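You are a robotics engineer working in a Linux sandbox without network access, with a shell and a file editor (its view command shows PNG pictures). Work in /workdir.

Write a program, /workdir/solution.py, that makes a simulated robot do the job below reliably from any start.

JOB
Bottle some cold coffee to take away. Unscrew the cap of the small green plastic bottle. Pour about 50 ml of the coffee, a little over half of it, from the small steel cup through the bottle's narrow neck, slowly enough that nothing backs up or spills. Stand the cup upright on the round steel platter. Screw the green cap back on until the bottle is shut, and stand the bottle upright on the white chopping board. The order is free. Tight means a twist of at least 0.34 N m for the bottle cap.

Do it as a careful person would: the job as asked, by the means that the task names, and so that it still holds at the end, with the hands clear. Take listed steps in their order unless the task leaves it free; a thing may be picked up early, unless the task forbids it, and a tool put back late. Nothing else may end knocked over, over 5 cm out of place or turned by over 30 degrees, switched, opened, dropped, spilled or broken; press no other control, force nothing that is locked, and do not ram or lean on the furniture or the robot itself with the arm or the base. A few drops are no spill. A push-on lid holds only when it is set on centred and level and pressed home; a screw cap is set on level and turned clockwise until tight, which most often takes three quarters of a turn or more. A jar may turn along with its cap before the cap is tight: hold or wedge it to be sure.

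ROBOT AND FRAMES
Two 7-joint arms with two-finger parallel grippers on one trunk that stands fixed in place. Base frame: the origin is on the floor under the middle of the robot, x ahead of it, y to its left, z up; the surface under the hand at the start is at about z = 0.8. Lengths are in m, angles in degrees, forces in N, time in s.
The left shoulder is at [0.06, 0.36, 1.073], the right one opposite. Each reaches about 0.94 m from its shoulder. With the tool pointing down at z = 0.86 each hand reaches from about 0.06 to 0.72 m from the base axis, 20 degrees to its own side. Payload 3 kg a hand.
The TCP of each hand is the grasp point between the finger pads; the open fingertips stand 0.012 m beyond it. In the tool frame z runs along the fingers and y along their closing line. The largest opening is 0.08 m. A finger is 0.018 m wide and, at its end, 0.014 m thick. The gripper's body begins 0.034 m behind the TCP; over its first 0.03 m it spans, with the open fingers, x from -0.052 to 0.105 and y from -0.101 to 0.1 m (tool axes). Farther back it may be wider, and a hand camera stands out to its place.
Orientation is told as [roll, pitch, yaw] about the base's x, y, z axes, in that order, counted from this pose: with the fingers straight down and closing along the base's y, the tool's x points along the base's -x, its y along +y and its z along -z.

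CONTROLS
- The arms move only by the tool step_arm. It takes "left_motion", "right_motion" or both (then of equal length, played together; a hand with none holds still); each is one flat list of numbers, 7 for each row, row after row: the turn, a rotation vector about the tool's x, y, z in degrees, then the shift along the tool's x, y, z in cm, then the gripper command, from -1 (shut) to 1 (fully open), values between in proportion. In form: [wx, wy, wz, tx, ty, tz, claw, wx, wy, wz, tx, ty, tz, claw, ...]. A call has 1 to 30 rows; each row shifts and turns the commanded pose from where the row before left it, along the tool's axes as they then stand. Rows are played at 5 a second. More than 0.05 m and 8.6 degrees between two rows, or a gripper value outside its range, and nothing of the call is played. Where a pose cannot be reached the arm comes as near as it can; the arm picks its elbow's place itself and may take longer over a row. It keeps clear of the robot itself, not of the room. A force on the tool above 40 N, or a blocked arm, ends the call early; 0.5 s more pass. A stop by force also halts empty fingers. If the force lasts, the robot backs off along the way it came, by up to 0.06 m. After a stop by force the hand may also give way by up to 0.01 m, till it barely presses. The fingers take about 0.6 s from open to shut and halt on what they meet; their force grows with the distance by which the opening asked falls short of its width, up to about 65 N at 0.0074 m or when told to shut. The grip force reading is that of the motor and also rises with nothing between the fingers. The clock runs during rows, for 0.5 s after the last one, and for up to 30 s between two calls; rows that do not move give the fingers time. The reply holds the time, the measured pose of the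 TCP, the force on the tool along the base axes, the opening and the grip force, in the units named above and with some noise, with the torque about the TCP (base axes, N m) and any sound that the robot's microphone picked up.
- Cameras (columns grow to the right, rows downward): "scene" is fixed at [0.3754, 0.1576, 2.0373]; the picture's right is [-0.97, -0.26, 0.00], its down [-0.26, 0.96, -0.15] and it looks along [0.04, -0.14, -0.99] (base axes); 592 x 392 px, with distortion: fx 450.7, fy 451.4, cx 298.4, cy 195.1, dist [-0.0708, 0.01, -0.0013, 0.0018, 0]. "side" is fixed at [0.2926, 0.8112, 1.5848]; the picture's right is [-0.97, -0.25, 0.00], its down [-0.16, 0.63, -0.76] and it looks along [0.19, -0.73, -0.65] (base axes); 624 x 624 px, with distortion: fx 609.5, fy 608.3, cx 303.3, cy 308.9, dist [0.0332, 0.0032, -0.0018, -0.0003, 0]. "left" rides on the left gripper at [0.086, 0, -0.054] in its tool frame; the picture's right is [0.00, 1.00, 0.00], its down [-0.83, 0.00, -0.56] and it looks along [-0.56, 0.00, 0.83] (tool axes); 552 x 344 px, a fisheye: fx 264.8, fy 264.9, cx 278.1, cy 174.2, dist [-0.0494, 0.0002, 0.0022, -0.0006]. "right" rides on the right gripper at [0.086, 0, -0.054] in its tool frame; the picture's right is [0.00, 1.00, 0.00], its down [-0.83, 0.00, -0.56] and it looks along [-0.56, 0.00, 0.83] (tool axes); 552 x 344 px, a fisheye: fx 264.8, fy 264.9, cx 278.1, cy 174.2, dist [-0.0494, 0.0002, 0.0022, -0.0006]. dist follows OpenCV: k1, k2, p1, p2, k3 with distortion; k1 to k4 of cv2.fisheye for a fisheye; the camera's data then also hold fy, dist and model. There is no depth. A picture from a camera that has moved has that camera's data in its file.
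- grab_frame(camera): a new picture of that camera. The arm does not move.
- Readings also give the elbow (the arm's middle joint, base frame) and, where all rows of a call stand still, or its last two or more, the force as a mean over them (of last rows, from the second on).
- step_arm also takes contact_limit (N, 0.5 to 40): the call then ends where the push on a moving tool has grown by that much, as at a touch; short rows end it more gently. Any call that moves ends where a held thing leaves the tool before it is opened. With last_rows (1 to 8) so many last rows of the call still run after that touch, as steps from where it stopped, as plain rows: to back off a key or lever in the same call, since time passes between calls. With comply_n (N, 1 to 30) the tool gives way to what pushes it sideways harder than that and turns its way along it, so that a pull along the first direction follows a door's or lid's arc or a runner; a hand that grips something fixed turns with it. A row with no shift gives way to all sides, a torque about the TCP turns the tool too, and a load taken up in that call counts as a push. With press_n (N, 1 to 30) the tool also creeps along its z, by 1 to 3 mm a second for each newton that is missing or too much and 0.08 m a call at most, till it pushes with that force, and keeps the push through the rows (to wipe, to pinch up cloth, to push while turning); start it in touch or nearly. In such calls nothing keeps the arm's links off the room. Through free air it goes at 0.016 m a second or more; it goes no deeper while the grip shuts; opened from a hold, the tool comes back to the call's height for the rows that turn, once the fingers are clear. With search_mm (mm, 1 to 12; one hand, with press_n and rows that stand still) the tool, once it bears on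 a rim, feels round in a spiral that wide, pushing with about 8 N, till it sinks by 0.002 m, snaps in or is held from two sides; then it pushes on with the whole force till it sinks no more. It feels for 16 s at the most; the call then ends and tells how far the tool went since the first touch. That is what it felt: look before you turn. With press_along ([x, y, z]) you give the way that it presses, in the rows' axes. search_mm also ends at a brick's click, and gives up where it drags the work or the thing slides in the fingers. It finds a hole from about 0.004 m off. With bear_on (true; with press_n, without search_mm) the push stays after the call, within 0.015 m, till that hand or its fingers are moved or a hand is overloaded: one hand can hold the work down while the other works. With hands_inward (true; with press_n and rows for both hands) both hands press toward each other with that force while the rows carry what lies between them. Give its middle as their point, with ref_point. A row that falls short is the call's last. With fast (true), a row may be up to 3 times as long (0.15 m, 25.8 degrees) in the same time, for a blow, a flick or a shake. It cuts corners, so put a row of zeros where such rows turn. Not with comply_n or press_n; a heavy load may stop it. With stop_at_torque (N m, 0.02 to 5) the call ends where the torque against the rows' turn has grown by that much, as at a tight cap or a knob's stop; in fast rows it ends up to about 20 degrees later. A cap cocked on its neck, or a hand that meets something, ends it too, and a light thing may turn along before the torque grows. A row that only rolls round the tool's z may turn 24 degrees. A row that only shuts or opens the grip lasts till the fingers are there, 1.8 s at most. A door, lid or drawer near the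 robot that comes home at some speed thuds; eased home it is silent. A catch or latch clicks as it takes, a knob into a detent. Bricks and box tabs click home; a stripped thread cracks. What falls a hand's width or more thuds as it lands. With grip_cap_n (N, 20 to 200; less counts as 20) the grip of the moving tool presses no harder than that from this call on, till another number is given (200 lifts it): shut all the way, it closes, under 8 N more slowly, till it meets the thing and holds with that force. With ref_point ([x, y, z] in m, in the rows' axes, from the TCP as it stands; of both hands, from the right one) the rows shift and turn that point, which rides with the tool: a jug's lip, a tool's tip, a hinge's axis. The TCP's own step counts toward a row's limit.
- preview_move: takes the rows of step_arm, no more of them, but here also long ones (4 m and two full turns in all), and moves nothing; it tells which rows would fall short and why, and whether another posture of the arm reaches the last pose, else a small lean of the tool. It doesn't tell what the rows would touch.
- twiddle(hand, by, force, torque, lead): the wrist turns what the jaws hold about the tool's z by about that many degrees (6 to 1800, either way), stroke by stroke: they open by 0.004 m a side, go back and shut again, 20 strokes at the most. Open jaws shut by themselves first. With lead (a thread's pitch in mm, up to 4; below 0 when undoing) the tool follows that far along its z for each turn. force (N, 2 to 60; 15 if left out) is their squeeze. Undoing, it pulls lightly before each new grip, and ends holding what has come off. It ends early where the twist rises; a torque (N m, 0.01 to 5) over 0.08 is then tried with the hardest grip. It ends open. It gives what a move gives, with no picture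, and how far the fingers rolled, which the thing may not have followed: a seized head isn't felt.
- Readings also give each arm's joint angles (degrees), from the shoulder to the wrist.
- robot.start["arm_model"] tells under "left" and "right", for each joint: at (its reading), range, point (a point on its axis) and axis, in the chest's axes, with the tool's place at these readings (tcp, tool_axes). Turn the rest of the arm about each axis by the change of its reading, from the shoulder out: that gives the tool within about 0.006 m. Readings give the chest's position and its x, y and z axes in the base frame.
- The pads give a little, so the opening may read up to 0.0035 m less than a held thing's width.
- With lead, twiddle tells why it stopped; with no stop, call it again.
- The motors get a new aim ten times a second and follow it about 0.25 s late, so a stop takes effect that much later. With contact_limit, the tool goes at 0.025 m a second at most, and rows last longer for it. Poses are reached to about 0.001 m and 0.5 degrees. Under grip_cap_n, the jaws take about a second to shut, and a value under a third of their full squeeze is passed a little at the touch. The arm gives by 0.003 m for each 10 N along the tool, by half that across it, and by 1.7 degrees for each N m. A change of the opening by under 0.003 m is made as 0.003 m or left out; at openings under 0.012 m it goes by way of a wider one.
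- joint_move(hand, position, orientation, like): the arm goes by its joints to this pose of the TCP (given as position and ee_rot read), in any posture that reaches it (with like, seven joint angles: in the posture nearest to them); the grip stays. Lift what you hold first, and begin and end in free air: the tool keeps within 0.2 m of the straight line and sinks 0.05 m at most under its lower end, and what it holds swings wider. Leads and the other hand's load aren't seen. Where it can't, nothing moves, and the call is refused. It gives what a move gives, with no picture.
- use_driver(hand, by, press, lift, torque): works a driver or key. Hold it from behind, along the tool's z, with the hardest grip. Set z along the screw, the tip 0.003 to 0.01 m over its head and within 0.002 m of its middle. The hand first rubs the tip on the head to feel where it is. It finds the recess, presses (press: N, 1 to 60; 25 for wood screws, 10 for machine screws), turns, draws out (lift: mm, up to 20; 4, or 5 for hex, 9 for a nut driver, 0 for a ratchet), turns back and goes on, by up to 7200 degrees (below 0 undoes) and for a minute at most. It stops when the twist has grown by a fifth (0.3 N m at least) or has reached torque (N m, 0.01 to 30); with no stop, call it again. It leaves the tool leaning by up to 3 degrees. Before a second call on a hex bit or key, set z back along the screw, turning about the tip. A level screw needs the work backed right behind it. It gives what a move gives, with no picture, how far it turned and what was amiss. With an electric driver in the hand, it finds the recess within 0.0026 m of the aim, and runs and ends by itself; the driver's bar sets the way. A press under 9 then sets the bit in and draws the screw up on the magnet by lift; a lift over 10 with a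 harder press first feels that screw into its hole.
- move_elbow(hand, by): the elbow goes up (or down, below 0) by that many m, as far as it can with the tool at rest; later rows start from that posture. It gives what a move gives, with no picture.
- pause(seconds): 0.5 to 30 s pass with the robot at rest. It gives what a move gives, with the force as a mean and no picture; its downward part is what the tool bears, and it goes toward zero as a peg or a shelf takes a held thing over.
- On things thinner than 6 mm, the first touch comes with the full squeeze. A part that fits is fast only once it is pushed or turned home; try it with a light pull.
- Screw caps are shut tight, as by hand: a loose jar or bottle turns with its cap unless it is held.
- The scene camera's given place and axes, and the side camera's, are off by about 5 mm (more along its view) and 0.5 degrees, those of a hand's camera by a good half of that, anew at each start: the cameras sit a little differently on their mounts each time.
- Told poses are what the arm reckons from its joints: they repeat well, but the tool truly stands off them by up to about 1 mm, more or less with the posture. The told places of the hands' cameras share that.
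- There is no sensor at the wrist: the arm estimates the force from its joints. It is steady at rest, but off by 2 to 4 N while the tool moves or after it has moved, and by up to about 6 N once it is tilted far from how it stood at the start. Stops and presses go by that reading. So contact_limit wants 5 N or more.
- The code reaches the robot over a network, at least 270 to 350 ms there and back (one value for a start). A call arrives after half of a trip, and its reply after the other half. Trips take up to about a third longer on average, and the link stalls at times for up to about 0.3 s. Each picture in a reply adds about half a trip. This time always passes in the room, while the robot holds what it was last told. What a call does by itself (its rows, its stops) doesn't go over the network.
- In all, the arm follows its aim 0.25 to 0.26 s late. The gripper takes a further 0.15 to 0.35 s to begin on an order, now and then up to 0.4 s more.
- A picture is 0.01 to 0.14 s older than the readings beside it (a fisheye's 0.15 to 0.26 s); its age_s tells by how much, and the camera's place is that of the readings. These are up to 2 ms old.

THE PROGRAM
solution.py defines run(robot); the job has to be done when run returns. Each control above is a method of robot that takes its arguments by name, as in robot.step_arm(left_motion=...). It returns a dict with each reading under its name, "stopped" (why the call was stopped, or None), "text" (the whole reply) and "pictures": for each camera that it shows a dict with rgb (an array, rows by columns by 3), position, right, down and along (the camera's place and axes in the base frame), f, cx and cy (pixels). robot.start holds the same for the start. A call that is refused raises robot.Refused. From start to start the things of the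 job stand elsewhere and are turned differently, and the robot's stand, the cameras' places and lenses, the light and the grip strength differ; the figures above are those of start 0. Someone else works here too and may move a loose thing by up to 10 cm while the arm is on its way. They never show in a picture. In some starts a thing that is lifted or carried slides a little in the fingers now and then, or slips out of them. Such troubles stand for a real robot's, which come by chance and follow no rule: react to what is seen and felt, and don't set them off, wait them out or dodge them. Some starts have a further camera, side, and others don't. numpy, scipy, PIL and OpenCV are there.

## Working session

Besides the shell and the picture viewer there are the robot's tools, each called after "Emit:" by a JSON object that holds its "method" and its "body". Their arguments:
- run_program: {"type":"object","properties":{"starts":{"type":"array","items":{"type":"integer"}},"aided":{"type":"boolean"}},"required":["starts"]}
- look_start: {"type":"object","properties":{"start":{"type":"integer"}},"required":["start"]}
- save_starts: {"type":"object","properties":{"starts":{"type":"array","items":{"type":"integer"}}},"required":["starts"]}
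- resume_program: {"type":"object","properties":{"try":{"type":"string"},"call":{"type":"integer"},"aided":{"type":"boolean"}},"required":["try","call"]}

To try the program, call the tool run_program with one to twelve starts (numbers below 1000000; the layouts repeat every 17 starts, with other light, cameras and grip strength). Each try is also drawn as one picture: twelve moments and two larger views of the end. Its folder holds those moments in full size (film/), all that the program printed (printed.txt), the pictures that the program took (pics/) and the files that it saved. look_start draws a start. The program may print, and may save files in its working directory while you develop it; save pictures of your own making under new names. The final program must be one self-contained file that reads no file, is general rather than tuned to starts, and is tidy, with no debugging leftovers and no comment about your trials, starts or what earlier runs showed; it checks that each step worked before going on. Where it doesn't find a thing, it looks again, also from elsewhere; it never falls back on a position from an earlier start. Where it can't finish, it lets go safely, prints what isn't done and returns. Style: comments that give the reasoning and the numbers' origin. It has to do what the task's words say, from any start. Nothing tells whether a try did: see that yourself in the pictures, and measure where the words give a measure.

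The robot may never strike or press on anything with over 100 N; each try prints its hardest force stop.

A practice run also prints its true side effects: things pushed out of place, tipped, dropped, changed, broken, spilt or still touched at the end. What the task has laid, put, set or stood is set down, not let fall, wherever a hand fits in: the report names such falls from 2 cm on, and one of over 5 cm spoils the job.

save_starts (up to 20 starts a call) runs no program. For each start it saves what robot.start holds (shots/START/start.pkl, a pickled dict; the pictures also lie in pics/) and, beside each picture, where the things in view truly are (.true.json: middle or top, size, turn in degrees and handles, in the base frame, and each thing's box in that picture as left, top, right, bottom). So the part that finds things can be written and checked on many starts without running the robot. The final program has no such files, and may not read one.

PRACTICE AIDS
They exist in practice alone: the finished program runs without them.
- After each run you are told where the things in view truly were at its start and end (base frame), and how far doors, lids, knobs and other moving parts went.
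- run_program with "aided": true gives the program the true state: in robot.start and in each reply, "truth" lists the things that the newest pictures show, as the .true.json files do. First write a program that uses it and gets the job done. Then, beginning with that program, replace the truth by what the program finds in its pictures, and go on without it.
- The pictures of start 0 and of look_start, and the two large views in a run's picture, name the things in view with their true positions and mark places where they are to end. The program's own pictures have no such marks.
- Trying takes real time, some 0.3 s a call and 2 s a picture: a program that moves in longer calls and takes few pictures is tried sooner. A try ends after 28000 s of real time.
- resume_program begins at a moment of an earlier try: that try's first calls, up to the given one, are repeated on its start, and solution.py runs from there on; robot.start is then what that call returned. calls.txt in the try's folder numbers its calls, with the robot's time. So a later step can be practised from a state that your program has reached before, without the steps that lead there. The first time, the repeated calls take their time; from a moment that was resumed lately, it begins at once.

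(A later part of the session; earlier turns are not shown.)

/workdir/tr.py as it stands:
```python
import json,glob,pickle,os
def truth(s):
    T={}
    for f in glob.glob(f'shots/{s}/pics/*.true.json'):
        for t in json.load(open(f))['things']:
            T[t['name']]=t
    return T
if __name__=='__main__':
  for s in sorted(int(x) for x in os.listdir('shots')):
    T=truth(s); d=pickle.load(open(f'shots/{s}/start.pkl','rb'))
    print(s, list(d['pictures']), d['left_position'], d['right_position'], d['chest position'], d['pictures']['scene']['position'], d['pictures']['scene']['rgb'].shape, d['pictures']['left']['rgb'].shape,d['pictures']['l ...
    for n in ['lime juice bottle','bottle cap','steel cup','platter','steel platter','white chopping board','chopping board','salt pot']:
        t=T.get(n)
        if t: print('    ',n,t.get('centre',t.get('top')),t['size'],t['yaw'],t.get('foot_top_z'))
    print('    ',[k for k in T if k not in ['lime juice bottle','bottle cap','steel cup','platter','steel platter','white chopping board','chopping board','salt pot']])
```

```bash
cd /workdir; cat src/d_arm.py; cat dev/b.sh dev/hook.py dev/l.sh dev/t.py
```

```text
# ---------------------------------------------------------------------- arms
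ROW_TIME, MOST_ROWS = 0.2, 30
WIDEST = 0.08


class Unfinished(Exception):
    """A step could not be done."""


def glide(start, goal, speed, spin):
    """Poses, one a row, from start to goal at up to speed m/s and spin degrees/s.
    They gather and lose speed over three rows, so that coffee doesn't slop."""
    (place, axes), shift = start, goal[0] - start[0]
    vector = turn_vector(axes.T @ goal[1])
    seconds = max(np.linalg.norm(shift) / speed, np.linalg.norm(vector) / spin)
    rows = np.arange(int(np.ceil(seconds / ROW_TIME)) + (2 if seconds > 0.1 else 1))
    pace = np.minimum(np.minimum(rows, rows[::-1]) + 1, 3)
    return [(place + s * shift, axes @ turn(s * vector)) for s in np.cumsum(pace) / pace.sum()]


class Arm:
    """One arm with its hand and camera. Both arms share the newest readings."""

    def __init__(self, robot, readings, hand):
        self.robot, self.readings, self.hand = robot, readings, hand
        self.claw, self.mount = 1.0, CAMERA_PLACE
        model = readings["arm_model"][hand]
        chest, chest_axes = np.array(readings["chest position"]), np.array(readings["chest axes"])
        self.rest = np.array(model["at"])
        self.lowest, self.highest = np.array(model["range"]).T
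        self.pivots = chest + np.array(model["point"]) @ chest_axes
        self.shafts = unit(np.array(model["axis"]) @ chest_axes)
        self.rest_pose = (chest + np.array(model["tcp"]) @ chest_axes,
                          (np.array(model["tool_axes"]) @ chest_axes).T)

    def reading(self, name):
        return np.array(self.readings[f"{self.hand}_{name}"])

    @property
    def place(self):
        return self.reading("position")

    @property
    def axes(self):
        turned = Rotation.from_euler("xyz", self.reading("ee_rot"), degrees=True)
        return turned.as_matrix() @ FINGERS_DOWN

    @property
    def joints(self):
        return self.reading("joint angles")

    @property
    def gap(self):
        return float(self.reading("finger_gap"))

    @property
    def yaw(self):
        """The yaw of a hand that points down, on the turn that the wrist is wound to."""
        about = self.bearing(self.place) - self.joints[6]
        return about + (heading_of(-self.axes[:, 0]) - about + 180) % 360 - 180

    def holds(self, width):
        """Whether the shut fingers rest on a thing this wide; the pads give by 3.5 mm."""
        return self.claw == -1 and -0.005 < self.gap - width < 0.003

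    def bearing(self, place):
        """The heading from the shoulder to a place."""
        return heading_of(place - self.pivots[0])

    def forward(self, joints):
        """The tool's pose at these joint angles, and each joint's pivot and shaft."""
        shift, spin, pivots, shafts = np.zeros(3), np.eye(3), [], []
        for pivot, shaft, angle in zip(self.pivots, self.shafts, joints - self.rest):
            pivots.append(spin @ pivot + shift)
            shafts.append(spin @ shaft)
            step = turn(shaft * angle)
            shift, spin = shift + spin @ (pivot - step @ pivot), spin @ step
        place, axes = self.rest_pose
        return spin @ place + shift, spin @ axes, np.array(pivots), np.array(shafts)

    def posture(self, place, axes, joints):
        """Joint angles near the given ones for a pose, and their least distance in
        degrees from a joint's limit; that is below nought if the pose is out of reach."""
        joints = np.array(joints, float)
        middle, half = (self.highest + self.lowest) / 2, (self.highest - self.lowest) / 2
        # Damped least squares; the spare joint first backs away from the limits.
        for shyness in [0.3] * 25 + [0.0] * 5:
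            at, turned, pivots, shafts = self.forward(joints)
            miss = np.r_[place - at, 0.3 * np.radians(turn_vector(axes @ turned.T))]
            slope = np.vstack([np.cross(shafts, at - pivots).T, 0.3 * shafts.T])
            inverse = slope.T @ np.linalg.inv(slope @ slope.T + 1e-4 * np.eye(6))
            away = -shyness * ((joints - middle) / half) ** 7
            step = inverse @ (miss - slope @ away) + away
            step *= 0.3 / max(abs(step).max(), 0.3)
            joints = np.clip(joints + np.degrees(step), self.lowest, self.highest)
        room = (half - abs(joints - middle)).min()
        return joints, room if np.linalg.norm(miss) < 0.002 else -10.0

    def call(self, control, **arguments):
        reply = getattr(self.robot, control)(**arguments)
        self.readings.update(reply)
        return reply

    def rows(self, poses):
        """The flat rows of step_arm that lead from here through these poses."""
        numbers = []
        for (p, a), (q, b) in zip([(self.place, self.axes)] + poses, poses):
            numbers += [*turn_vector(a.T @ b), *(100 * a.T @ (q - p)), self.claw]
        return np.round(numbers, 5).tolist()

    def follow(self, poses, **options):
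        """Go through the poses. Returns why the arm stopped short, or None."""
        for first in range(0, len(poses), MOST_ROWS):
            motion = {self.hand + "_motion": self.rows(poses[first:first + MOST_ROWS])}
            stopped = self.call("step_arm", **motion, **options)["stopped"]
            if stopped:
                return stopped
        return None

    def check(self, stopped):
        if stopped:
            raise Unfinished(f"the {self.hand} arm stopped: {stopped}")

    def way_to(self, place, axes=None, speed=0.22, spin=38):
        goal = (np.asarray(place, float), self.axes if axes is None else axes)
        return glide((self.place, self.axes), goal, speed, spin)

    def move(self, place, axes=None, **pace):
        """Go straight to a pose through what should be free air."""
        self.check(self.follow(self.way_to(place, axes, **pace)))
        if np.linalg.norm(self.place - place) > 0.006:
            raise Unfinished(f"the {self.hand} arm fell short")

    def roll_to(self, yaw):
        """Roll the hand about its own axis, which may go three times as fast."""
        angle = self.yaw - yaw
        if abs(angle) > 25:
            angles = np.linspace(0, angle, int(abs(angle) / 22) + 2)[1:]
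            self.check(self.follow([(self.place, self.axes @ turn([0, 0, a])) for a in angles]))

    def feel(self, place, axes=None, limit=6):
        """Creep toward a pose. Returns whether a touch of limit N ended the way."""
        return bool(self.follow(self.way_to(place, axes, speed=0.025), contact_limit=limit))

    def swing(self, place, axes, like):
        """Go to a pose by the joints, into a posture like the given one."""
        angles = Rotation.from_matrix(axes @ FINGERS_DOWN).as_euler("xyz", degrees=True)
        reply = self.call("joint_move", hand=self.hand, position=[float(x) for x in place],
                          orientation=angles.tolist(),
                          like=self.posture(place, axes, like)[0].tolist())
        self.check(reply["stopped"])

    def shut(self, force):
        self.claw = -1.0
        self.follow([(self.place, self.axes)], grip_cap_n=force)

    def open(self, gap=WIDEST):
        claw, self.claw = self.claw, 2 * gap / WIDEST - 1
        if claw != self.claw:
            self.follow([(self.place, self.axes)])

    def view(self, picture):
        return View(picture, self.place, self.axes, self.gap, self.mount)

    def look(self):
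        """A new picture. The pause lets the arm settle, since pictures come late."""
        self.call("pause", seconds=0.5)
        return self.view(self.call("grab_frame", camera=self.hand)["pictures"][self.hand])


def move_both(arms, poses):
    """Both arms go straight to their poses in the same rows."""
    ways = [arm.way_to(*pose) for arm, pose in zip(arms, poses)]
    count = max(map(len, ways))
    ways = [way + way[-1:] * (count - len(way)) for way in ways]
    for first in range(0, count, MOST_ROWS):
        motions = {arm.hand + "_motion": arm.rows(way[first:first + MOST_ROWS])
                   for arm, way in zip(arms, ways)}
        stopped = arms[0].call("step_arm", **motions)["stopped"]
        if stopped:
            raise Unfinished(f"the arms stopped: {stopped}")
#!/bin/bash
# b.sh [final] : build solution.py
cd /workdir; if [ "$1" = final ]; then cat src/[a-z]_*.py > solution.py; else cat src/[a-z]_*.py dev/hook.py $1 > solution.py; fi; python -m pyflakes solution.py 2>/dev/null; python -c "import solution"


# ---- development hooks
import pickle as _pk
np.set_printoptions(suppress=True, linewidth=200)
TRUTH = {}; VERBOSE = 0; _N = [0]; _LOG = []
def _note(r):
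    t = r.get('truth')
    if t:
        for x in (t['things'] if isinstance(t, dict) else t): TRUTH[x['name']] = x
def log(*a):
    s = ' '.join(str(np.round(x, 4)) if isinstance(x, (np.ndarray, float)) else str(x) for x in a)
    open('log.txt', 'a').write(s + '\n')
    if VERBOSE: print(s)
_call = Arm.call
def _c(self, control, **kw):
    try: r = _call(self, control, **kw)
    except Exception as e:
        _N[0] += 1; log(_N[0], control, self.hand, 'REFUSED', str(e)[:300]); raise
    _N[0] += 1; _note(r); h = self.hand
    extra = [l for l in r['text'].split('\n') if not l.startswith(('left_', 'right_', 'chest', 't:', 'taken', 'stopped')) and 'joints allow' not in l]
    if control not in ('grab_frame', 'pause') or extra:
        log(_N[0], control, h, {k: v for k, v in kw.items() if k not in ('left_motion', 'right_motion', 'hand', 'position', 'orientation', 'like')} or '', 't', r.get('t'), r['stopped'] or '', extra or '',
            *[r.get(h + '_' + k) for k in ('position', 'force', 'wrist_torque', 'finger_gap', 'gripper_force')], self.joints.round().astype(int))
    return r
Arm.call = _c
_view = Arm.view
def _v(self, picture):
    _pk.dump(dict(pic=picture, last={k: v for k, v in self.readings.items() if k not in ('pictures', 'truth', 'text')}, truth=dict(TRUTH), mount=self.mount), open(f'v{_N[0]:03d}{self.hand[0]}.pkl', 'wb'))
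    return _view(self, picture)
Arm.view = _v
def _short(r):
    if isinstance(r, Cup): return f'Cup({r.rim.round(4)} tilt {r.tilt:.1f} {r.volume():.1f}ml)'
    if isinstance(r, tuple): return f'{np.round(r[0], 4)} {turn_vector(r[1]).round(1)}'
    return None if r is None else np.round(r, 4)
def _wrap(name, thing):
    f = globals().get(name)
    if f is None: return
    def g(*a, **k):
        r = f(*a, **k); t = TRUTH.get(thing)
        log('     ', name, _short(r), *(['true', t.get('centre', t.get('top')), t['yaw'], t.get('tilt')] if t else [])); return r
    globals()[name] = g
for _n, _t in (('find_green', 'lime juice bottle'), ('find_cup', 'steel cup'), ('find_platter', 'platter'), ('find_board', 'chopping board'), ('find_pot', 'salt pot'),
               ('fit_mouth', 'lime juice bottle'), ('fit_held_rim', ''), ('fit_held_cap', 'bottle cap'), ('find_mount', '')): _wrap(_n, _t)
_print = print
def print(*a):
    open('log.txt', 'a').write('PRINT ' + ' '.join(map(str, a)) + '\n'); _print(*a)

_lh = Job.look_at_held_cup
def _l2(self):
    r = _lh(self); log('      ', _short(r[0]), 'true tilt', TRUTH.get('steel cup', {}).get('tilt')); return r
Job.look_at_held_cup = _l2
#!/bin/bash
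# l.sh run [from to]: condensed log
sed -n "${2:-1},${3:-\$}p" /workdir/runs/$1/log.txt | sed -e 's/step_arm //; s/, /,/g; s/\b0\./\./g; s/  */ /g; s/\[ /[/g' | sed "s|stopped in row \([0-9]*\) ([a-z ]*): the force on the tool changed[^[]*|TOUCH\1 |" | cut -c1-${W:-200}
import sys,glob,os,pickle,time
sys.path.insert(0,'/workdir')
exec(''.join(open(f).read() for f in sorted(glob.glob('/workdir/src/[a-z]_*.py'))))
from PIL import Image,ImageDraw
np.set_printoptions(precision=4,suppress=True,linewidth=200)
def load(f,mounts=None,hand=None):
    d=pickle.load(open(f,'rb'))
    if 'pictures' in d: pic=d['pictures'][hand]; last=d
    else:
        pic,last=d['pic'],d['last']
        hand=min(('left','right'),key=lambda h:abs(np.linalg.norm(np.array(last[h+'_position'])-pic['position'])-0.1015))
    m=d.get('mount') if mounts is None else mounts[hand]
    v=View(pic,np.array(last[hand+'_position']),Rotation.from_euler('xyz',last[hand+'_ee_rot'],degrees=True).as_matrix()@FINGERS_DOWN,last[hand+'_finger_gap'],CAMERA_PLACE if m is None else m)
    v.hand=hand; v.truth=d.get('truth'); v.name=os.path.basename(f)[:-4]; v.raw=pic['rgb']; v.last=last
    return v
def over(v,sets,box=None,k=3,label=''):
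    box=box or (0,0,552,344)
    im=Image.fromarray(v.raw).crop(box).resize((int((box[2]-box[0])*k),int((box[3]-box[1])*k)),Image.BICUBIC); d=ImageDraw.Draw(im)
    for P,c in sets:
        for u in (v.project(np.asarray(P))+0.5-box[:2])*k: d.rectangle((u[0]-.5,u[1]-.5,u[0]+.5,u[1]+.5),fill=c)
    d.text((2,2),v.name+' '+label,fill='yellow'); return im
def sheet(ims,cols,out='/tmp/m.png'):
    w=max(i.width for i in ims);h=max(i.height for i in ims)
    W=Image.new('RGB',(cols*w,((len(ims)+cols-1)//cols)*h))
    for i,im in enumerate(ims): W.paste(im,((i%cols)*w,(i//cols)*h))
    W.save(out)
```

```bash
cd /workdir; sed -n 325,360p src/e_job.py; cat src/a_base.py
```

```text
        poses = [(place, axes @ turn([0, 0, angle])) for angle in np.cumsum([0, *steps])]
        stopped = right.follow(poses, **options)
        return wrist - right.yaw, stopped

    def unscrew(self):
        right = self.right
        if not self.has_cap:
            right.open()
            self.hold_bottle()
            self.centre_over_bottle(self.wound(self.bottle, -0.5))
        for stroke in range(6):
            if not self.capped:
                break
            self.grip_cap(self.wound(self.bottle, -0.5), min(stroke, 1) * STROKE / 360 * PITCH)
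            # The first 20 degrees, in which the cap breaks loose, go slowly.
            self.screw([-4] * 5 + [(20 - STROKE) / 8] * 8)
            # The thread is longer than one stroke. A light pull tells whether it has ended.
            if stroke and not right.feel(right.place + 0.018 * UP, limit=8):
                self.capped = not right.holds(2 * CAP_RADIUS)
            if self.capped:
                right.open(0.045)
        else:
            raise Unfinished("the cap doesn't come off")
        self.clear_right()
        if self.left.holds(BOTTLE_GRIP.width):
            self.let_go_sideways()

    def set_cap_on(self):
        """Lower the held cap over the neck, level and centred, until it bears on the thread."""
        right = self.right
        usual = CAP_GRIP * UP, FINGERS_DOWN
        foot, axes = fit_held_cap(right.look(), usual[0]) or usual
        # The fit is good to 1.5 mm and 3 degrees; only more than that is a slide.
        if abs(foot[0]) < 0.0015 and abs(turn_vector(axes @ FINGERS_DOWN)[1]) < 3:
            foot, axes = foot * UP, FINGERS_DOWN
        yaw = self.wound(self.bottle, 0.5)
from collections import namedtuple

import cv2
import numpy as np
from scipy import ndimage, optimize
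from scipy.spatial.transform import Rotation

# ---------------------------------------------------------------- shapes (m)
# The counter's height and the hand's measures are those of the robot's
# description. The things' shapes are measured in close hand-camera pictures.
COUNTER = 0.8
# Round things are given as (radius, height) from the foot up.
BODY = [(0, 0), (0.025, 0), (0.028, 0.008), (0.0325, 0.05), (0.031, 0.095),
        (0.021, 0.118), (0.0107, 0.127)]
BOTTLE_RADIUS = 0.0325
NECK_RADIUS, BORE_RADIUS = 0.0107, 0.0093
NECK_FOOT, MOUTH = 0.127, 0.143
CAP_RADIUS, CAP_HEIGHT, CAP_SEAT = 0.0145, 0.0165, 0.130
CAP = [(0, 0), (CAP_RADIUS, 0), (CAP_RADIUS, CAP_HEIGHT - 0.001),
       (CAP_RADIUS - 0.001, CAP_HEIGHT), (0, CAP_HEIGHT)]
OPEN_BOTTLE = BODY + [(NECK_RADIUS, MOUTH), (0, MOUTH)]
SHUT_BOTTLE = BODY + [(NECK_RADIUS, CAP_SEAT)] + [(r, CAP_SEAT + z) for r, z in CAP[1:]]
CUP_HEIGHT, CUP_RADIUS, CUP_RIM = 0.075, 0.029, 0.0281   # CUP_RIM: the bead's crest
CUP_BORE, CUP_TAPER, CUP_DEPTH = 0.0272, 0.04, 0.073     # inside: top radius, slope, depth
PLATTER_RADIUS, PLATTER_FLOOR, PLATTER_RIM = 0.118, COUNTER + 0.004, COUNTER + 0.023
PLATTER_BANDS = [(0.068, 0.082, COUNTER + 0.006), (0.084, 0.1, COUNTER + 0.016),
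                 (0.102, 0.12, COUNTER + 0.022)]         # radius from, to; height
BOARD_HALF, BOARD_TOP = np.array([0.13, 0.2]), COUNTER + 0.014
POT_RADIUS = 0.038
POT = [(0, 0), (0.036, 0), (POT_RADIUS, 0.12), (0.033, 0.15), (0, 0.156)]

UP = np.array([0.0, 0.0, 1.0])
FINGERS_DOWN = np.diag([-1.0, 1.0, -1.0])
# A finger's side view: (outward from its pad, along the tool).
FINGER = [(-0.001, 0.014), (0.016, 0.014), (0.03, -0.02), (0.03, -0.04), (0.004, -0.04)]
CAMERA_PLACE = np.array([0.086, 0.0, -0.054])
CAMERA_BOX = np.mgrid[0.06:0.11:2j, -0.024:0.024:2j, -0.085:-0.035:2j].reshape(3, -1).T
CAMERA_AXES = np.array([[0, 1, 0], [-0.827, 0, -0.562], [-0.562, 0, 0.827]]).T


# ------------------------------------------------------------------ geometry
def unit(v):
    return v / (np.linalg.norm(v, axis=-1, keepdims=True) + 1e-12)


def turn(vector):
    """The rotation matrix of a rotation vector in degrees."""
    return cv2.Rodrigues(np.radians(np.asarray(vector, float)))[0]


def turn_vector(matrix):
    return Rotation.from_matrix(matrix).as_rotvec(degrees=True)


def level(heading):
    """Level unit vectors at these headings (degrees from x toward y)."""
    h = np.radians(heading)
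    return np.stack([np.cos(h), np.sin(h), 0 * h], -1)


def heading_of(v):
    return np.degrees(np.arctan2(v[1], v[0]))


def apart(a, b):
    """The distance of two places as seen from above."""
    return np.linalg.norm(np.asarray(a)[..., :2] - np.asarray(b)[..., :2], axis=-1)


def at_height(place, z):
    return np.array([place[0], place[1], z])


def sideways(heading, dip):
    """Tool axes: fingers toward heading and dip degrees down, camera on top."""
    ahead, d = level(heading), np.radians(dip)
    z = np.cos(d) * ahead - np.sin(d) * UP
    x = np.sin(d) * ahead + np.cos(d) * UP
    return np.column_stack([x, np.cross(z, x), z])


def downward(yaw, pitch=0.0):
    """Tool axes: fingers down, the camera looking toward the heading yaw."""
    return turn([0, 0, yaw]) @ turn([0, pitch, 0]) @ FINGERS_DOWN


# ------------------------------------------------------------------ pictures
def sample(image, uv):
    return ndimage.map_coordinates(image, [uv[..., 1], uv[..., 0]], order=1, mode="nearest")


class View:
    """A hand camera's fisheye picture with the pose that it was taken from."""

    def __init__(self, picture, tool_place, tool_axes, gap, mount):
        rgb = picture["rgb"].astype(np.float32)
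        self.rgb = cv2.GaussianBlur(rgb, (0, 0), 0.7)
        self.grey = self.rgb.mean(2)
        # These weights make grey, bread and cheese all read near nought.
        self.green = self.rgb @ np.float32([-0.7, 1.0, -0.3])
        self.focal = np.array([picture["f"], picture["fy"]])
        self.centre = np.array([picture["cx"], picture["cy"]])
        self.lens = np.r_[np.asarray(picture["dist"])[::-1], 1.0]
        self.tool_place, self.tool_axes, self.gap = tool_place, tool_axes, gap
        self.place = tool_place + tool_axes @ mount
        self.axes = tool_axes @ CAMERA_AXES
        # The hand's body fills the picture's lowest seventh; then come the fingers.
        self.hidden = np.zeros(self.grey.shape, np.float32)
        self.hidden[len(rgb) * 6 // 7:] = 1
        for side in (-1, 1):
            self.cover(self.from_tool([[x, side * (gap / 2 + y), z] for x in (-0.012, 0.012)
                                       for y, z in FINGER]))

    def cover(self, points):
        """Mark what lies behind the thing with these corners as unseen."""
        hull = cv2.convexHull(self.project(points).round().astype(np.int32))
        cv2.fillConvexPoly(self.hidden, hull, 1)

    def project(self, points):
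        q = (points - self.place) @ self.axes
        angle = np.arctan2(np.hypot(q[..., 0], q[..., 1]), q[..., 2])
        radius = angle * np.polyval(self.lens, np.minimum(angle, 1.6) ** 2)
        return unit(q[..., :2]) * radius[..., None] * self.focal + self.centre

    def rays(self, uv):
        m = (np.asarray(uv, float) - self.centre) / self.focal
        radius = angle = np.linalg.norm(m, axis=-1, keepdims=True)
        for _ in range(8):
            angle = radius / np.polyval(self.lens, angle ** 2)
        return np.concatenate([unit(m) * np.sin(angle), np.cos(angle)], -1) @ self.axes.T

    def on_plane(self, uv, z):
        rays = self.rays(uv)
        return self.place + rays * (z - self.place[2]) / np.minimum(rays[..., 2:], -1e-3)

    def from_tool(self, points):
        return self.tool_place + np.asarray(points) @ self.tool_axes.T

    def within(self, uv):
        """Which pixels lie in the picture and in the lens's lit circle."""
        rows, columns = self.grey.shape
        return ((uv[..., 0] > 1) & (uv[..., 0] < columns - 2) & (uv[..., 1] > 1)
                & (uv[..., 1] < rows - 2)
                & (np.linalg.norm(uv - self.centre, axis=-1) < 0.485 * columns))

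    def shows(self, uv):
        return self.within(uv) & (sample(self.hidden, uv) == 0)

    def read(self, image, points, unseen):
        """The image's values at points of the room; unseen where they don't show."""
        uv = self.project(points)
        return np.where(self.shows(uv), sample(image, uv), unseen)

    def normals(self, points, along, outward):
        """The pixels of points on an edge, and the edge's outward normals there."""
        uv = self.project(points)
        t = self.project(points + 1e-4 * along) - uv
        n = unit(np.stack([-t[..., 1], t[..., 0]], -1))
        side = (n * (self.project(points + 1e-4 * outward) - uv)).sum(-1, keepdims=True)
        return uv, np.where(side < 0, -n, n)


def falling(image, half=0.8):
    """Edge response: by how much the image falls along the normal."""
    return lambda uv, n: sample(image, uv - half * n) - sample(image, uv + half * n)


def ridge(image, half):
    """Line response: by how much the image stands above both its sides."""
    return lambda uv, n: sample(image, uv) - np.maximum(sample(image, uv - half * n),
                                                        sample(image, uv + half * n))


def snap(view, points, along, outward, response, reach, least):
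    """Seek the edge within reach pixels of each model point.

    Returns the edge pixels, their normals and which of them are clear."""
    uv, n = view.normals(points, along, outward)
    offsets = np.arange(-reach, reach + 0.01, 0.25)
    r = response(uv[:, None] + offsets[:, None] * n[:, None], n[:, None])
    peak, best = r.max(1), offsets[r.argmax(1)]
    weight = (np.maximum(r - 0.7 * peak[:, None], 1e-9)
              * (abs(offsets - best[:, None]) < 1.6))
    found = uv + n * (weight @ offsets / weight.sum(1))[:, None]
    return found, n, (peak > least) & (abs(best) < reach - 0.1) & view.within(found)


def fit_edges(edges, guess, spread, reaches):
    """Fit a model's numbers to the edges in pictures, coarse to fine.

    edges(x, reach) yields (view, points as a function of x, snap's result).
    spread is how far each number may plausibly be from its guess. Returns the
    numbers and, for each edge, the share of it that was seen where it belongs."""
    guess, spread = np.asarray(guess, float), np.asarray(spread, float)
    x = guess

    def misses(y, seen):
        return [((view.project(points(y)) - uv) * n).sum(1) * clear
                for view, points, (uv, n, clear) in seen]

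    for reach in reaches:
        seen = list(edges(x, reach))
        for _ in range(3):
            # Cauchy weights; neighbouring points share their errors, hence 0.5.
            weight = 0.5 / np.sqrt(1 + (np.concatenate(misses(x, seen)) / (0.3 * reach)) ** 2)
            x = guess + spread * optimize.least_squares(
                lambda u: np.r_[weight * np.concatenate(misses(guess + spread * u, seen)), 0.4 * u],
                (x - guess) / spread, method="lm", max_nfev=40).x
    return x, [float(np.mean(found[2] & (abs(m) < 1.2))) if len(m) else 0.0
               for m, (_, _, found) in zip(misses(x, seen), seen)]


def outline(profile, eye):
    """Points, tangents and normals on a round thing's outline as seen from eye,
    in the thing's own axes: lines along its walls and arcs on its creases."""
    profile = np.asarray(profile, float)
    sides = np.diff(profile, axis=0)
    faces = unit(sides[:, ::-1] * [1, -1])
    reach, bearing = np.hypot(eye[0], eye[1]) + 1e-9, heading_of(eye)
    parts = []
    for start, side, (n_r, n_z) in zip(profile, sides, faces):
        if abs(n_r) < 1e-3:
            continue
        cosine = (start[0] + n_z / n_r * (start[1] - eye[2])) / reach
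        if abs(cosine) < 1:
            count = int(np.linalg.norm(side) / 0.002) + 1
            r, z = (start + np.outer((np.arange(count) + 0.5) / count, side)).T
            for out in level(bearing + np.degrees(np.arccos(cosine)) * np.array([-1, 1])):
                parts.append([np.outer(r, out) + np.outer(z, UP),
                              np.tile(unit(side[0] * out + side[1] * UP), (count, 1)),
                              np.tile(n_r * out + n_z * UP, (count, 1))])
    for (r, z), below, above in zip(profile[1:-1], faces, faces[1:]):
        if below[0] * above[1] <= below[1] * above[0]:
            continue
        out = level(np.arange(0, 360, np.degrees(0.002 / r)))
        ring = r * out + z * UP
        a, b = below[0] * out + below[1] * UP, above[0] * out + above[1] * UP
        rim = (a * (eye - ring)).sum(1) * (b * (eye - ring)).sum(1) < 0
        parts.append([ring[rim], np.cross(UP, out)[rim], unit(a + b)[rim]])
    points, along, outward = (np.vstack(part) for part in zip(*parts))
    # Where a line of sight just outside still meets the thing, there is no outline.
    r, z = profile.T
    sight = (points + 0.0005 * outward)[:, None] + np.linspace(-1, 1, 61)[:, None] * (
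        z[-1] * unit(points - eye)[:, None])
    free = (apart(sight, UP) >= np.interp(sight[..., 2], z, r)).all(1)
    return points[free], along[free], outward[free]


def find_mount(view):
    """Where the camera truly sits on the hand, from the open fingers in its picture.

    Each black pad meets its pale finger in two straight edges that no background
    can spoil. The camera's small turn is left in: it counts for nothing at the
    fingers, where it matters most. Returns None if the edges don't show."""
    points, along, inward = [], [], []
    z, x = np.linspace(-0.004, 0.009, 14), np.linspace(-0.007, 0.006, 14)
    for side in (-1, 1):
        points += [np.c_[0 * z + 0.009, side * (view.gap / 2 + 0.00928 - 0.044 * z), z],
                   np.c_[x, 0 * x + side * (view.gap / 2 + 0.00828), 0 * x - 0.00612]]
        along += [[0, 0, 1]] * 14 + [[1, 0, 0]] * 14
        inward += [[0, -side, 0]] * 28
    axes = view.tool_axes
    points, along, inward = view.from_tool(np.vstack(points)), along @ axes.T, inward @ axes.T
    # The mount is off by about 3 mm; search over three times that.
    shifts = np.mgrid[-14:15, -14:15, -14:15].reshape(3, -1).T * 0.00075
    n = view.normals(points[::2], along[::2], inward[::2])[1]
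    contrast = falling(np.log(view.grey + 20), 1.5)(
        view.project(points[::2] - (shifts @ axes.T)[:, None]), n)

    def placed(shift):
        return points - axes @ shift

    def edges(shift, reach):
        yield view, placed, snap(view, placed(shift), along, inward, falling(view.grey), reach, 4)

    shift, (share,) = fit_edges(edges, shifts[np.minimum(contrast, 0.6).mean(1).argmax()],
                                [0.003] * 3, (3, 3))
    return axes.T @ (view.place - view.tool_place) + shift if share > 0.8 else None


def fit_green(view, profile, pose, guess, spread, reaches=(10, 5, 3, 3)):
    """Fit a round green thing's outline. pose(x) gives its foot and its axes.
    Returns x and the share seen of the outline, hidden parts left aside."""
    def edges(x, reach):
        foot, axes = pose(x)
        parts = outline(profile, (view.place - foot) @ axes)
        shown = view.shows(view.project(foot + parts[0] @ axes.T))
        points, along, outward = (part[shown] for part in parts)

        def placed(y):
            foot, axes = pose(y)
            return foot + points @ axes.T

        yield view, placed, snap(view, placed(x), along @ axes.T, outward @ axes.T,
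                                 falling(view.green), reach, 5)

    x, (share,) = fit_edges(edges, guess, spread, reaches)
    return x, share


def upright(place):
    return place, np.eye(3)


def solid(profile, scale=1.0):
    """Points all round a round thing, its radii scaled."""
    return np.vstack([scale * r * level(np.arange(0, 360, 30)) + z * UP for r, z in profile])
```

```bash
cd /workdir; cat src/b_cup.py src/c_find.py; cat dev/f1.py dev/g1.py
```

```text
RING = level(np.arange(0.0, 360.0, 4.0))


class Cup:
    """The cup by its rim's middle and its axes (z up its axis), and the height of
    the coffee's level surface above that middle."""

    def __init__(self, rim, axes, surface):
        self.rim, self.axes, self.surface = rim, axes, surface
        self.axis = axes[:, 2]
        self.out = RING @ axes.T

    @property
    def tilt(self):
        return np.degrees(np.arccos(min(self.axis[2], 1.0)))

    def bead(self):
        return self.rim + CUP_RIM * self.out

    def shore(self):
        """The line in which the coffee meets the wall."""
        rise = self.out[:, 2:]
        depth = (CUP_BORE * rise - self.surface) / (CUP_TAPER * rise + self.axis[2])
        return self.rim + (CUP_BORE - CUP_TAPER * depth) * self.out - depth * self.axis

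    def shore_seen(self, eye):
        """Which points of the shore lie on the wall and show through the opening,
        and there the shore's tangents and the way toward the coffee."""
        shore = self.shore()
        depth = (self.rim - shore) @ self.axis
        sight = eye - shore
        through = shore + sight * (depth / (sight @ self.axis))[:, None] - self.rim
        seen = ((depth > 0.002) & (depth < CUP_DEPTH - 0.004)
                & (np.linalg.norm(through, axis=1) < CUP_BORE - 0.001))
        along = unit(np.roll(shore, -1, 0) - np.roll(shore, 1, 0))[seen]
        return seen, along, np.cross(UP, along)

    def volume(self):
        """The coffee in ml, summed over slices across the axis."""
        depth = (np.arange(300) + 0.5) * CUP_DEPTH / 300
        radius = CUP_BORE - CUP_TAPER * depth
        lean = max(np.hypot(self.axis[0], self.axis[1]), 0.01)
        chord = np.clip((self.surface + depth * self.axis[2]) / (lean * radius), -1, 1)
        area = radius ** 2 * (np.arccos(-chord) + chord * np.sqrt(1 - chord ** 2))
        return 1e6 * CUP_DEPTH * area.mean()


def bead_response(view, rim):
    # The bead is 1.7 mm wide; its sides are sampled just clear of it.
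    return ridge(view.grey, max(1.8, 0.0014 * view.focal[0] / np.linalg.norm(view.place - rim)))


def fit_cup(view, pose, guess, spread):
    """Fit the rim, then the coffee's shore too. pose(x) gives the rim's middle and
    the axes. Returns the cup, x and the shares seen of the rim and of the shore."""
    def cup_of(x):
        return Cup(*pose(x[:-1]), x[-1])

    def rim_edge(x, reach):
        cup = cup_of(x)
        yield view, lambda y: cup_of(y).bead(), snap(
            view, cup.bead(), np.cross(cup.axis, cup.out), cup.out,
            bead_response(view, cup.rim), reach, 3)

    def both_edges(x, reach):
        yield from rim_edge(x, reach)
        cup = cup_of(x)
        seen, along, inward = cup.shore_seen(view.place)
        yield view, lambda y: cup_of(y).shore()[seen], snap(
            view, cup.shore()[seen], along, inward, falling(view.grey), reach, 5)

    def shore_contrast(surface):
        cup = Cup(*pose(x[:-1]), surface)
        seen, along, inward = cup.shore_seen(view.place)
        if seen.sum() < 12:
            return 0.0
        return darkening(*view.normals(cup.shore()[seen], along, inward)).mean()

    darkening = falling(np.log(view.grey + 20), 1.5)
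    spread = np.r_[spread, 0.003]
    x, _ = fit_edges(rim_edge, np.r_[guess, 0.0], spread, (8, 4, 3))
    x[-1] = max(np.arange(-0.068, -0.004, 0.0005), key=shore_contrast)
    x, shares = fit_edges(both_edges, x, spread, (3, 3))
    return cup_of(x), x[:-1], shares



# ------------------------------------------------------------------- finding
# The part of the counter that the hands reach, as a map.
CELL = 0.004
MAP = np.moveaxis(np.mgrid[0.14:0.8:CELL, -0.9:0.96:CELL, 0:1][..., 0], 0, -1)
SPOTS = MAP.reshape(-1, 3)
SHOVE = 0.125    # someone may move a thing by 0.1 m; the rest allows for error


def within_shove(last_seen):
    """The spots that a thing may be at; all, if it hasn't been seen yet."""
    return np.full(len(SPOTS), True) if last_seen is None else apart(SPOTS, last_seen) < SHOVE


def find_green(view, profile, floor, last_seen=None):
    """The foot of a green thing of this shape that stands at the height floor, or None."""
    # Over its brightness, the plastic's green reads 0.45 or more, anything else's under 0.35.
    plastic = np.float32(view.green > 0.36 * (view.grey + 20))
    height = profile[-1][1]
    spots = SPOTS[within_shove(last_seen)] + floor * UP
    core = spots[:, None] + np.outer([0.5, 0.85], height * UP)
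    on_plastic = view.read(plastic, core, 0) == 1
    if not on_plastic.any():
        return None
    green = np.clip(view.green / np.median(view.read(view.green, core[on_plastic], 0)), 0, 1)
    spots = spots[on_plastic.any(1)]
    inside = solid([(r, np.clip(z, 0.003, height - 0.003)) for r, z in profile[1:-1]], 0.85)
    filled = view.read(green, spots[:, None] + inside, 0.55).mean(1)
    for _ in range(3):
        if filled.max() < 0.55:
            break
        spot = spots[filled.argmax()]
        foot, share = fit_green(view, profile, upright, spot, [0.01, 0.01, 0.0005])
        if share > 0.5:
            return foot
        filled[apart(spots, spot) < 0.03] = 0
    return None


def find_cup(view, floor, last_seen=None):
    """The standing cup, or None: a dark pool with light steel all round it."""
    light = np.log(view.grey + 20)
    spots = SPOTS[within_shove(last_seen)] + (floor + CUP_HEIGHT) * UP
    # Coffee some 30 mm down shows on the near side of the opening.
    sight = view.place - spots
    lean = 0.015 * sight * [1, 1, 0] / sight[:, 2:]
    size = CUP_BORE - np.linalg.norm(lean, axis=1)
    likely = (size > 0.004) & (view.read(view.grey, spots + lean, 255) < 70)
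    spots, lean, size = spots[likely], lean[likely], size[likely, None, None]
    pool = view.read(light, (spots + lean)[:, None] + 0.6 * size * RING[::15], 6)
    around = np.maximum(view.read(light, spots[:, None] + CUP_RIM * RING[::9], 0),
                        view.read(light, spots[:, None] + 1.2 * CUP_RIM * RING[::9], 0))
    contrast = np.sort(around, 1)[:, :4].mean(1) - pool.mean(1)
    for _ in range(4):
        if not len(spots) or contrast.max() < 0.75:
            break
        spot = spots[contrast.argmax()]
        near = spot + np.mgrid[-12:13, -12:13, 0:1].reshape(3, -1).T * 0.001
        cup, _, shares = fit_cup(view, upright, best_rim(view, near, np.eye(3)),
                                 [0.003, 0.003, 0.0005])
        if shares[0] > 0.25 and shares[1] > 0.6:
            return cup
        contrast[apart(spots, spot) < 0.02] = 0
    return None


def best_rim(view, rims, axes):
    """That one of many places for the cup's rim where its bright bead shows best."""
    out = RING[::2] @ axes.T
    n = view.normals(rims.mean(0) + CUP_RIM * out, np.cross(axes[:, 2], out), out)[1]
    bead = bead_response(view, rims.mean(0))(view.project(rims[:, None] + CUP_RIM * out), n)
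    return rims[np.clip(bead, -5, 20).mean(1).argmax()]


def laid_flat(view, z):
    """The pixels of the map at height z, and which of them show, and not too flatly."""
    plane = MAP + z * UP
    uv = view.project(plane)
    seen = ndimage.binary_erosion(view.shows(uv), iterations=2)
    return uv, seen & (apart(plane, view.place) < 1.8 * (view.place[2] - z))


def match(field, points, weights):
    """At each cell of the map, the mean of field times weights at points around it."""
    cells = np.round(points[:, :2] / CELL).astype(int)
    size = abs(cells).max()
    kernel = np.zeros((2 * size + 1,) * 2, complex)
    np.add.at(kernel, tuple((cells + size).T), weights / len(points))
    return sum(cv2.filter2D(np.float32(part(field)), -1, np.float32(part(kernel)),
                            borderType=cv2.BORDER_CONSTANT) for part in (np.real, np.imag))


def coloured(view, z):
    return view.read(np.ptp(view.rgb, axis=2) / (view.grey + 20), MAP + z * UP, 0) > 0.3


def find_platter(view, last_seen=None):
    """The middle of the platter's floor, or None: circles within circles, and unlike
    the plate of cheese no colour inside."""
    # Squaring a slope keeps its line and drops its sign: steel shines light or dark.
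    by_row, by_column = np.gradient(np.log(view.grey + 20))
    slope = by_column + 1j * by_row
    slope -= ndimage.gaussian_filter(slope, 3)    # glare is round too, but smooth
    blur = view.focal[0] * CELL / (view.place[2] - COUNTER)
    grain = np.sqrt(ndimage.gaussian_filter(slope ** 2, blur)
                    / (ndimage.gaussian_filter(abs(slope) ** 2, blur) + 0.005 ** 2))
    roundness = shown = 0
    for inner, outer, z in PLATTER_BANDS:
        uv, seen = laid_flat(view, z)
        line = sample(grain, uv)
        by_x, by_y = (d[..., 0] * line.real + d[..., 1] * line.imag
                      for d in np.gradient(uv, axis=(0, 1)))
        lines = abs(line) ** 2 * np.exp(2j * np.arctan2(by_y, by_x)) * seen
        rings = np.vstack([r * RING for r in np.linspace(inner, outer, 5)])
        roundness += match(lines, rings, np.exp(2j * np.arctan2(rings[:, 1], rings[:, 0])))
        shown += match(seen, rings, 1.0)
    floor = np.vstack([r * RING for r in (0.015, 0.03, 0.045)])
    # At first sight, a hidden middle might be the cheese.
    doubt = coloured(view, PLATTER_FLOOR) | (~seen & (last_seen is None))
    score = (roundness / (shown + 0.8) - match(doubt, floor, 1.0)).ravel() * within_shove(last_seen)
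    # The platter scores over 0.6, or 0.5 when half hidden; other things up to 0.42.
    found = score.max() > (0.52 if last_seen is None else 0.43)
    return SPOTS[score.argmax()] + PLATTER_FLOOR * UP if found else None


def find_board(views, last_seen=None):
    """The middle of the board's top and its axes, or None: an oblong of the board's
    size that is lighter than the counter in each view, as glare is not."""
    edges, white, shown = 0, True, False
    for view in views:
        uv, seen = laid_flat(view, BOARD_TOP)
        light = np.log(sample(view.grey, uv) + 20)
        by_x, by_y = np.gradient(light)
        slope = (by_x + 1j * by_y) * seen
        edges += ndimage.gaussian_filter(slope / np.hypot(abs(slope), 0.04), 0.8) / len(views)
        # Of what is not near black, the darkest third is counter.
        counter = np.percentile(light[seen & (light > np.log(90))], 35)
        white &= ~seen | (light > counter + 0.15) & ~coloured(view, BOARD_TOP)
        shown |= seen
    white &= shown
    run = np.linspace(-1, 1, 80)
    sides = np.vstack([np.c_[0 * run + s, run] for s in (-1, 1)]
                      + [np.c_[run, 0 * run + s] for s in (-1, 1)]) * BOARD_HALF
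    inward = np.repeat([1, -1, 1j, -1j], len(run))
    face = np.mgrid[-1:1:30j, -1:1:40j].reshape(2, -1).T * BOARD_HALF

    def score(yaw):
        axes = turn(yaw * UP)[:2, :2]
        return (match(edges, sides @ axes.T, inward * np.exp(1j * np.radians(yaw)))
                + match(white, face @ axes.T, 1.0)).ravel()

    yaws = np.arange(-90, 90, 3.0)
    scores = np.array([score(yaw) for yaw in yaws]) * within_shove(last_seen)
    yaw, spot = np.unravel_index(scores.argmax(), scores.shape)
    return (SPOTS[spot] + BOARD_TOP * UP, turn(yaws[yaw] * UP)) if scores.max() > 1.05 else None


def find_pot(views, board):
    """The foot of the salt pot on the board, or None. It is white on white, so any
    edge counts that runs along its outline."""
    middle, axes = board
    spots = SPOTS[(abs((SPOTS - middle) @ axes)[:, :2] < BOARD_HALF).all(1)] + BOARD_TOP * UP
    score = np.zeros(len(spots))
    for view in views:
        edge = falling(np.log(view.grey + 20), 2.0)
        # The outline changes little from one spot to the next; one serves a 4 cm square.
        squares = np.round(spots[:, :2] / 0.04) @ [1, 1000]
        for square in np.unique(squares):
            here = spots[squares == square]
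            points, along, outward = (part[::3] for part in outline(POT, view.place - here.mean(0)))
            n = view.normals(points + here.mean(0), along, outward)[1]
            uv = view.project(here[:, None] + points)
            across = abs(edge(uv, n)) - abs(edge(uv, n[:, ::-1] * [1, -1]))
            score[squares == square] += (np.clip(across / 0.08, -1, 1) * view.shows(uv)).mean(1)
    return spots[score.argmax()] if score.max() > 0.4 * len(views) else None


def fit_mouth(view, guess):
    """The middle of the open neck's top from the edge of its dark bore, or None."""
    darker = falling(np.log(view.grey + 20), 1.5)
    out = RING[view.shows(view.project(guess + (BORE_RADIUS + 0.002) * RING))]
    if len(out) < len(RING) / 3:
        return None
    near = guess + np.mgrid[-10:11, -10:11, 0:1].reshape(3, -1).T * 0.0005
    n = view.normals(guess + BORE_RADIUS * out, np.cross(UP, out), -out)[1]
    contrast = darker(view.project(near[:, None] + BORE_RADIUS * out), n)

    def bore(x):
        return x[:3] + x[3] * out

    def edges(x, reach):
        yield view, bore, snap(view, bore(x), np.cross(UP, out), -out, darker, reach, 0.1)

    best = near[np.minimum(contrast, 0.5).mean(1).argmax()]
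    x, (share,) = fit_edges(edges, np.r_[best, BORE_RADIUS], [0.003, 0.003, 1e-5, 0.0002], (3, 3))
    return x[:3] if share > 0.5 else None


def fit_held_rim(view, last):
    """The held cup's rim as [x, y, z, dip] in the tool's frame, or None; dip is that of
    the fingers when the cup is upright. From its last pose, the cup can have slid along
    the pads and swung about their closing line, and no more."""
    light = np.log(view.grey + 20)

    def circle(x, radius):
        return view.from_tool(x[..., None, :3] + radius * RING @ sideways(0, x.flat[3]))

    def sides(x, half):
        """The bead is lighter than the inside; the background may be lighter or darker."""
        out = unit(circle(x, 1.0) - circle(x, 0.0))
        along, darker = np.roll(out, 1, 0) - np.roll(out, -1, 0), falling(light, half)
        return [(CUP_BORE, along, -out, darker),
                (CUP_RADIUS, along, out, lambda uv, n: abs(darker(uv, n)))]

    def contrast(xs):
        return sum(np.minimum(response(view.project(circle(xs, radius)), view.normals(
            circle(last, radius), along, out)[1]), 0.2).mean(1)
            for radius, along, out, response in sides(last, 2.0))

    def edges(x, reach):
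        for radius, along, out, response in sides(x, 0.8):
            yield view, lambda y, radius=radius: circle(y, radius), snap(
                view, circle(x, radius), along, out, response, reach, 0.05)

    slides = np.mgrid[-10:11, 0:1, -10:11, 0:1].reshape(4, -1).T * 0.001
    # The wider searches run only if the cup isn't plainly where it was.
    fits = []
    for shifts, swings in ((0 * slides[:1], [0]), (slides, [-3, 0, 3]), (2 * slides, range(-18, 19, 3))):
        poses = [last + shifts + [0, 0, 0, swing] for swing in swings]
        start = np.vstack(poses)[np.concatenate([contrast(xs) for xs in poses]).argmax()]
        fits.append(fit_edges(edges, start, [0.003, 0.001, 0.003, 3], (3, 2.5, 2, 2)))
        x, shares = max(fits, key=lambda fit: sum(fit[1]))
        if shares[0] > 0.8 and shares[1] > 0.65:
            break
    return x if min(shares) > 0.5 else None


def fit_held_cap(view, foot):
    """The foot and axes of the cap in the tool's frame, or None; foot is where it was."""
    def pose(x):
        return view.from_tool(x[:3]), view.tool_axes @ turn([0, x[3], 0]) @ FINGERS_DOWN

    x, share = fit_green(view, CAP, pose, [*foot, 0], [0.003, 0.0005, 0.003, 3], (20, 10, 5, 3, 3))
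    return (x[:3], view.tool_axes.T @ pose(x)[1]) if share > 0.6 else None
exec(open('/workdir/dev/t.py').read())
from tr import truth
src=open('/workdir/src/c_find.py').read()
src=src.replace("    score = score.ravel() * within_shove(last_seen)\n    # The platter","    return score.ravel()\n    # The platter")
D=[]
for pat in sys.argv[1:]:
  for f in sorted(glob.glob(pat)):
    v=load(f); s=int(f.split('start')[1].split('/')[0])%17
    P=np.array(((v.truth or {}).get('platter') or truth(s)['platter'])['top']); held=.05<v.gap<.059
    if held:
        t=v.truth['steel cup']
        if t['tilt']>6 or not v.within(v.project(P)): continue
        v.cover(t['centre']+solid([(.031,.0375),(.031,-.0375)]))
    if apart(v.tool_place,P)>(.3 if held else .5) or (held and apart(v.tool_place,P)<.05) or (not held and v.tool_place[2]<1.1): continue
    D.append((f,v,P,held))
def test(src,name):
    exec(src,globals()); R=[]
    for f,v,P,held in D:
        sc=find_platter(v); d=apart(SPOTS,P); i=(sc*(d<.04)).argmax(); j=(sc*(d>.06)).argmax(); R.append((held,sc[i],d[i]*1000,sc[j],d[j]))
    R=np.array(R)
    for h in (0,1):
        r=R[R[:,0]==h]; print(name,h,'true',np.sort(r[:,1])[[0,1,len(r)//2]].round(2),'err',r[:,2].mean().round(1),r[:,2].max().round(),'false',r[np.argsort(-r[:,3])[:3],3:].round(2).tolist())
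test(src,'as is')
if os.environ.get('VAR'):
  for hp in (0,3,6):
    for eps in (.005,.01,.02):
        s=src.replace("0.005 ** 2",f"{eps} ** 2")
        if hp: s=s.replace("    slope = by_column + 1j * by_row\n",f"    slope = by_column + 1j * by_row\n    slope -= ndimage.gaussian_filter(slope,{hp})\n")
        test(s,f'{hp} {eps}')
exec(open('/workdir/dev/t.py').read())
from tr import truth
fs=[f for a in sys.argv[1:] for f in sorted(glob.glob(a))]
_fg=fit_green; SH=[]
def fit_green(*a,**k):
    r=_fg(*a,**k); SH.append(round(r[1],2)); return r
for f in fs:
    v=load(f); SH.clear()
    s=int(f.split('start')[1].split('/')[0])%17
    t=(v.truth or {}).get('lime juice bottle') or truth(s)['lime juice bottle']
    r=find_green(v,SHUT_BOTTLE,.8); c=np.array(t['centre'])
    print(f[5:-4],'vis' if v.shows(v.project(c[None]))[0] else '-',None if r is None else ((r-c)[:2]*1000).round(),SH,end=' | ')
```

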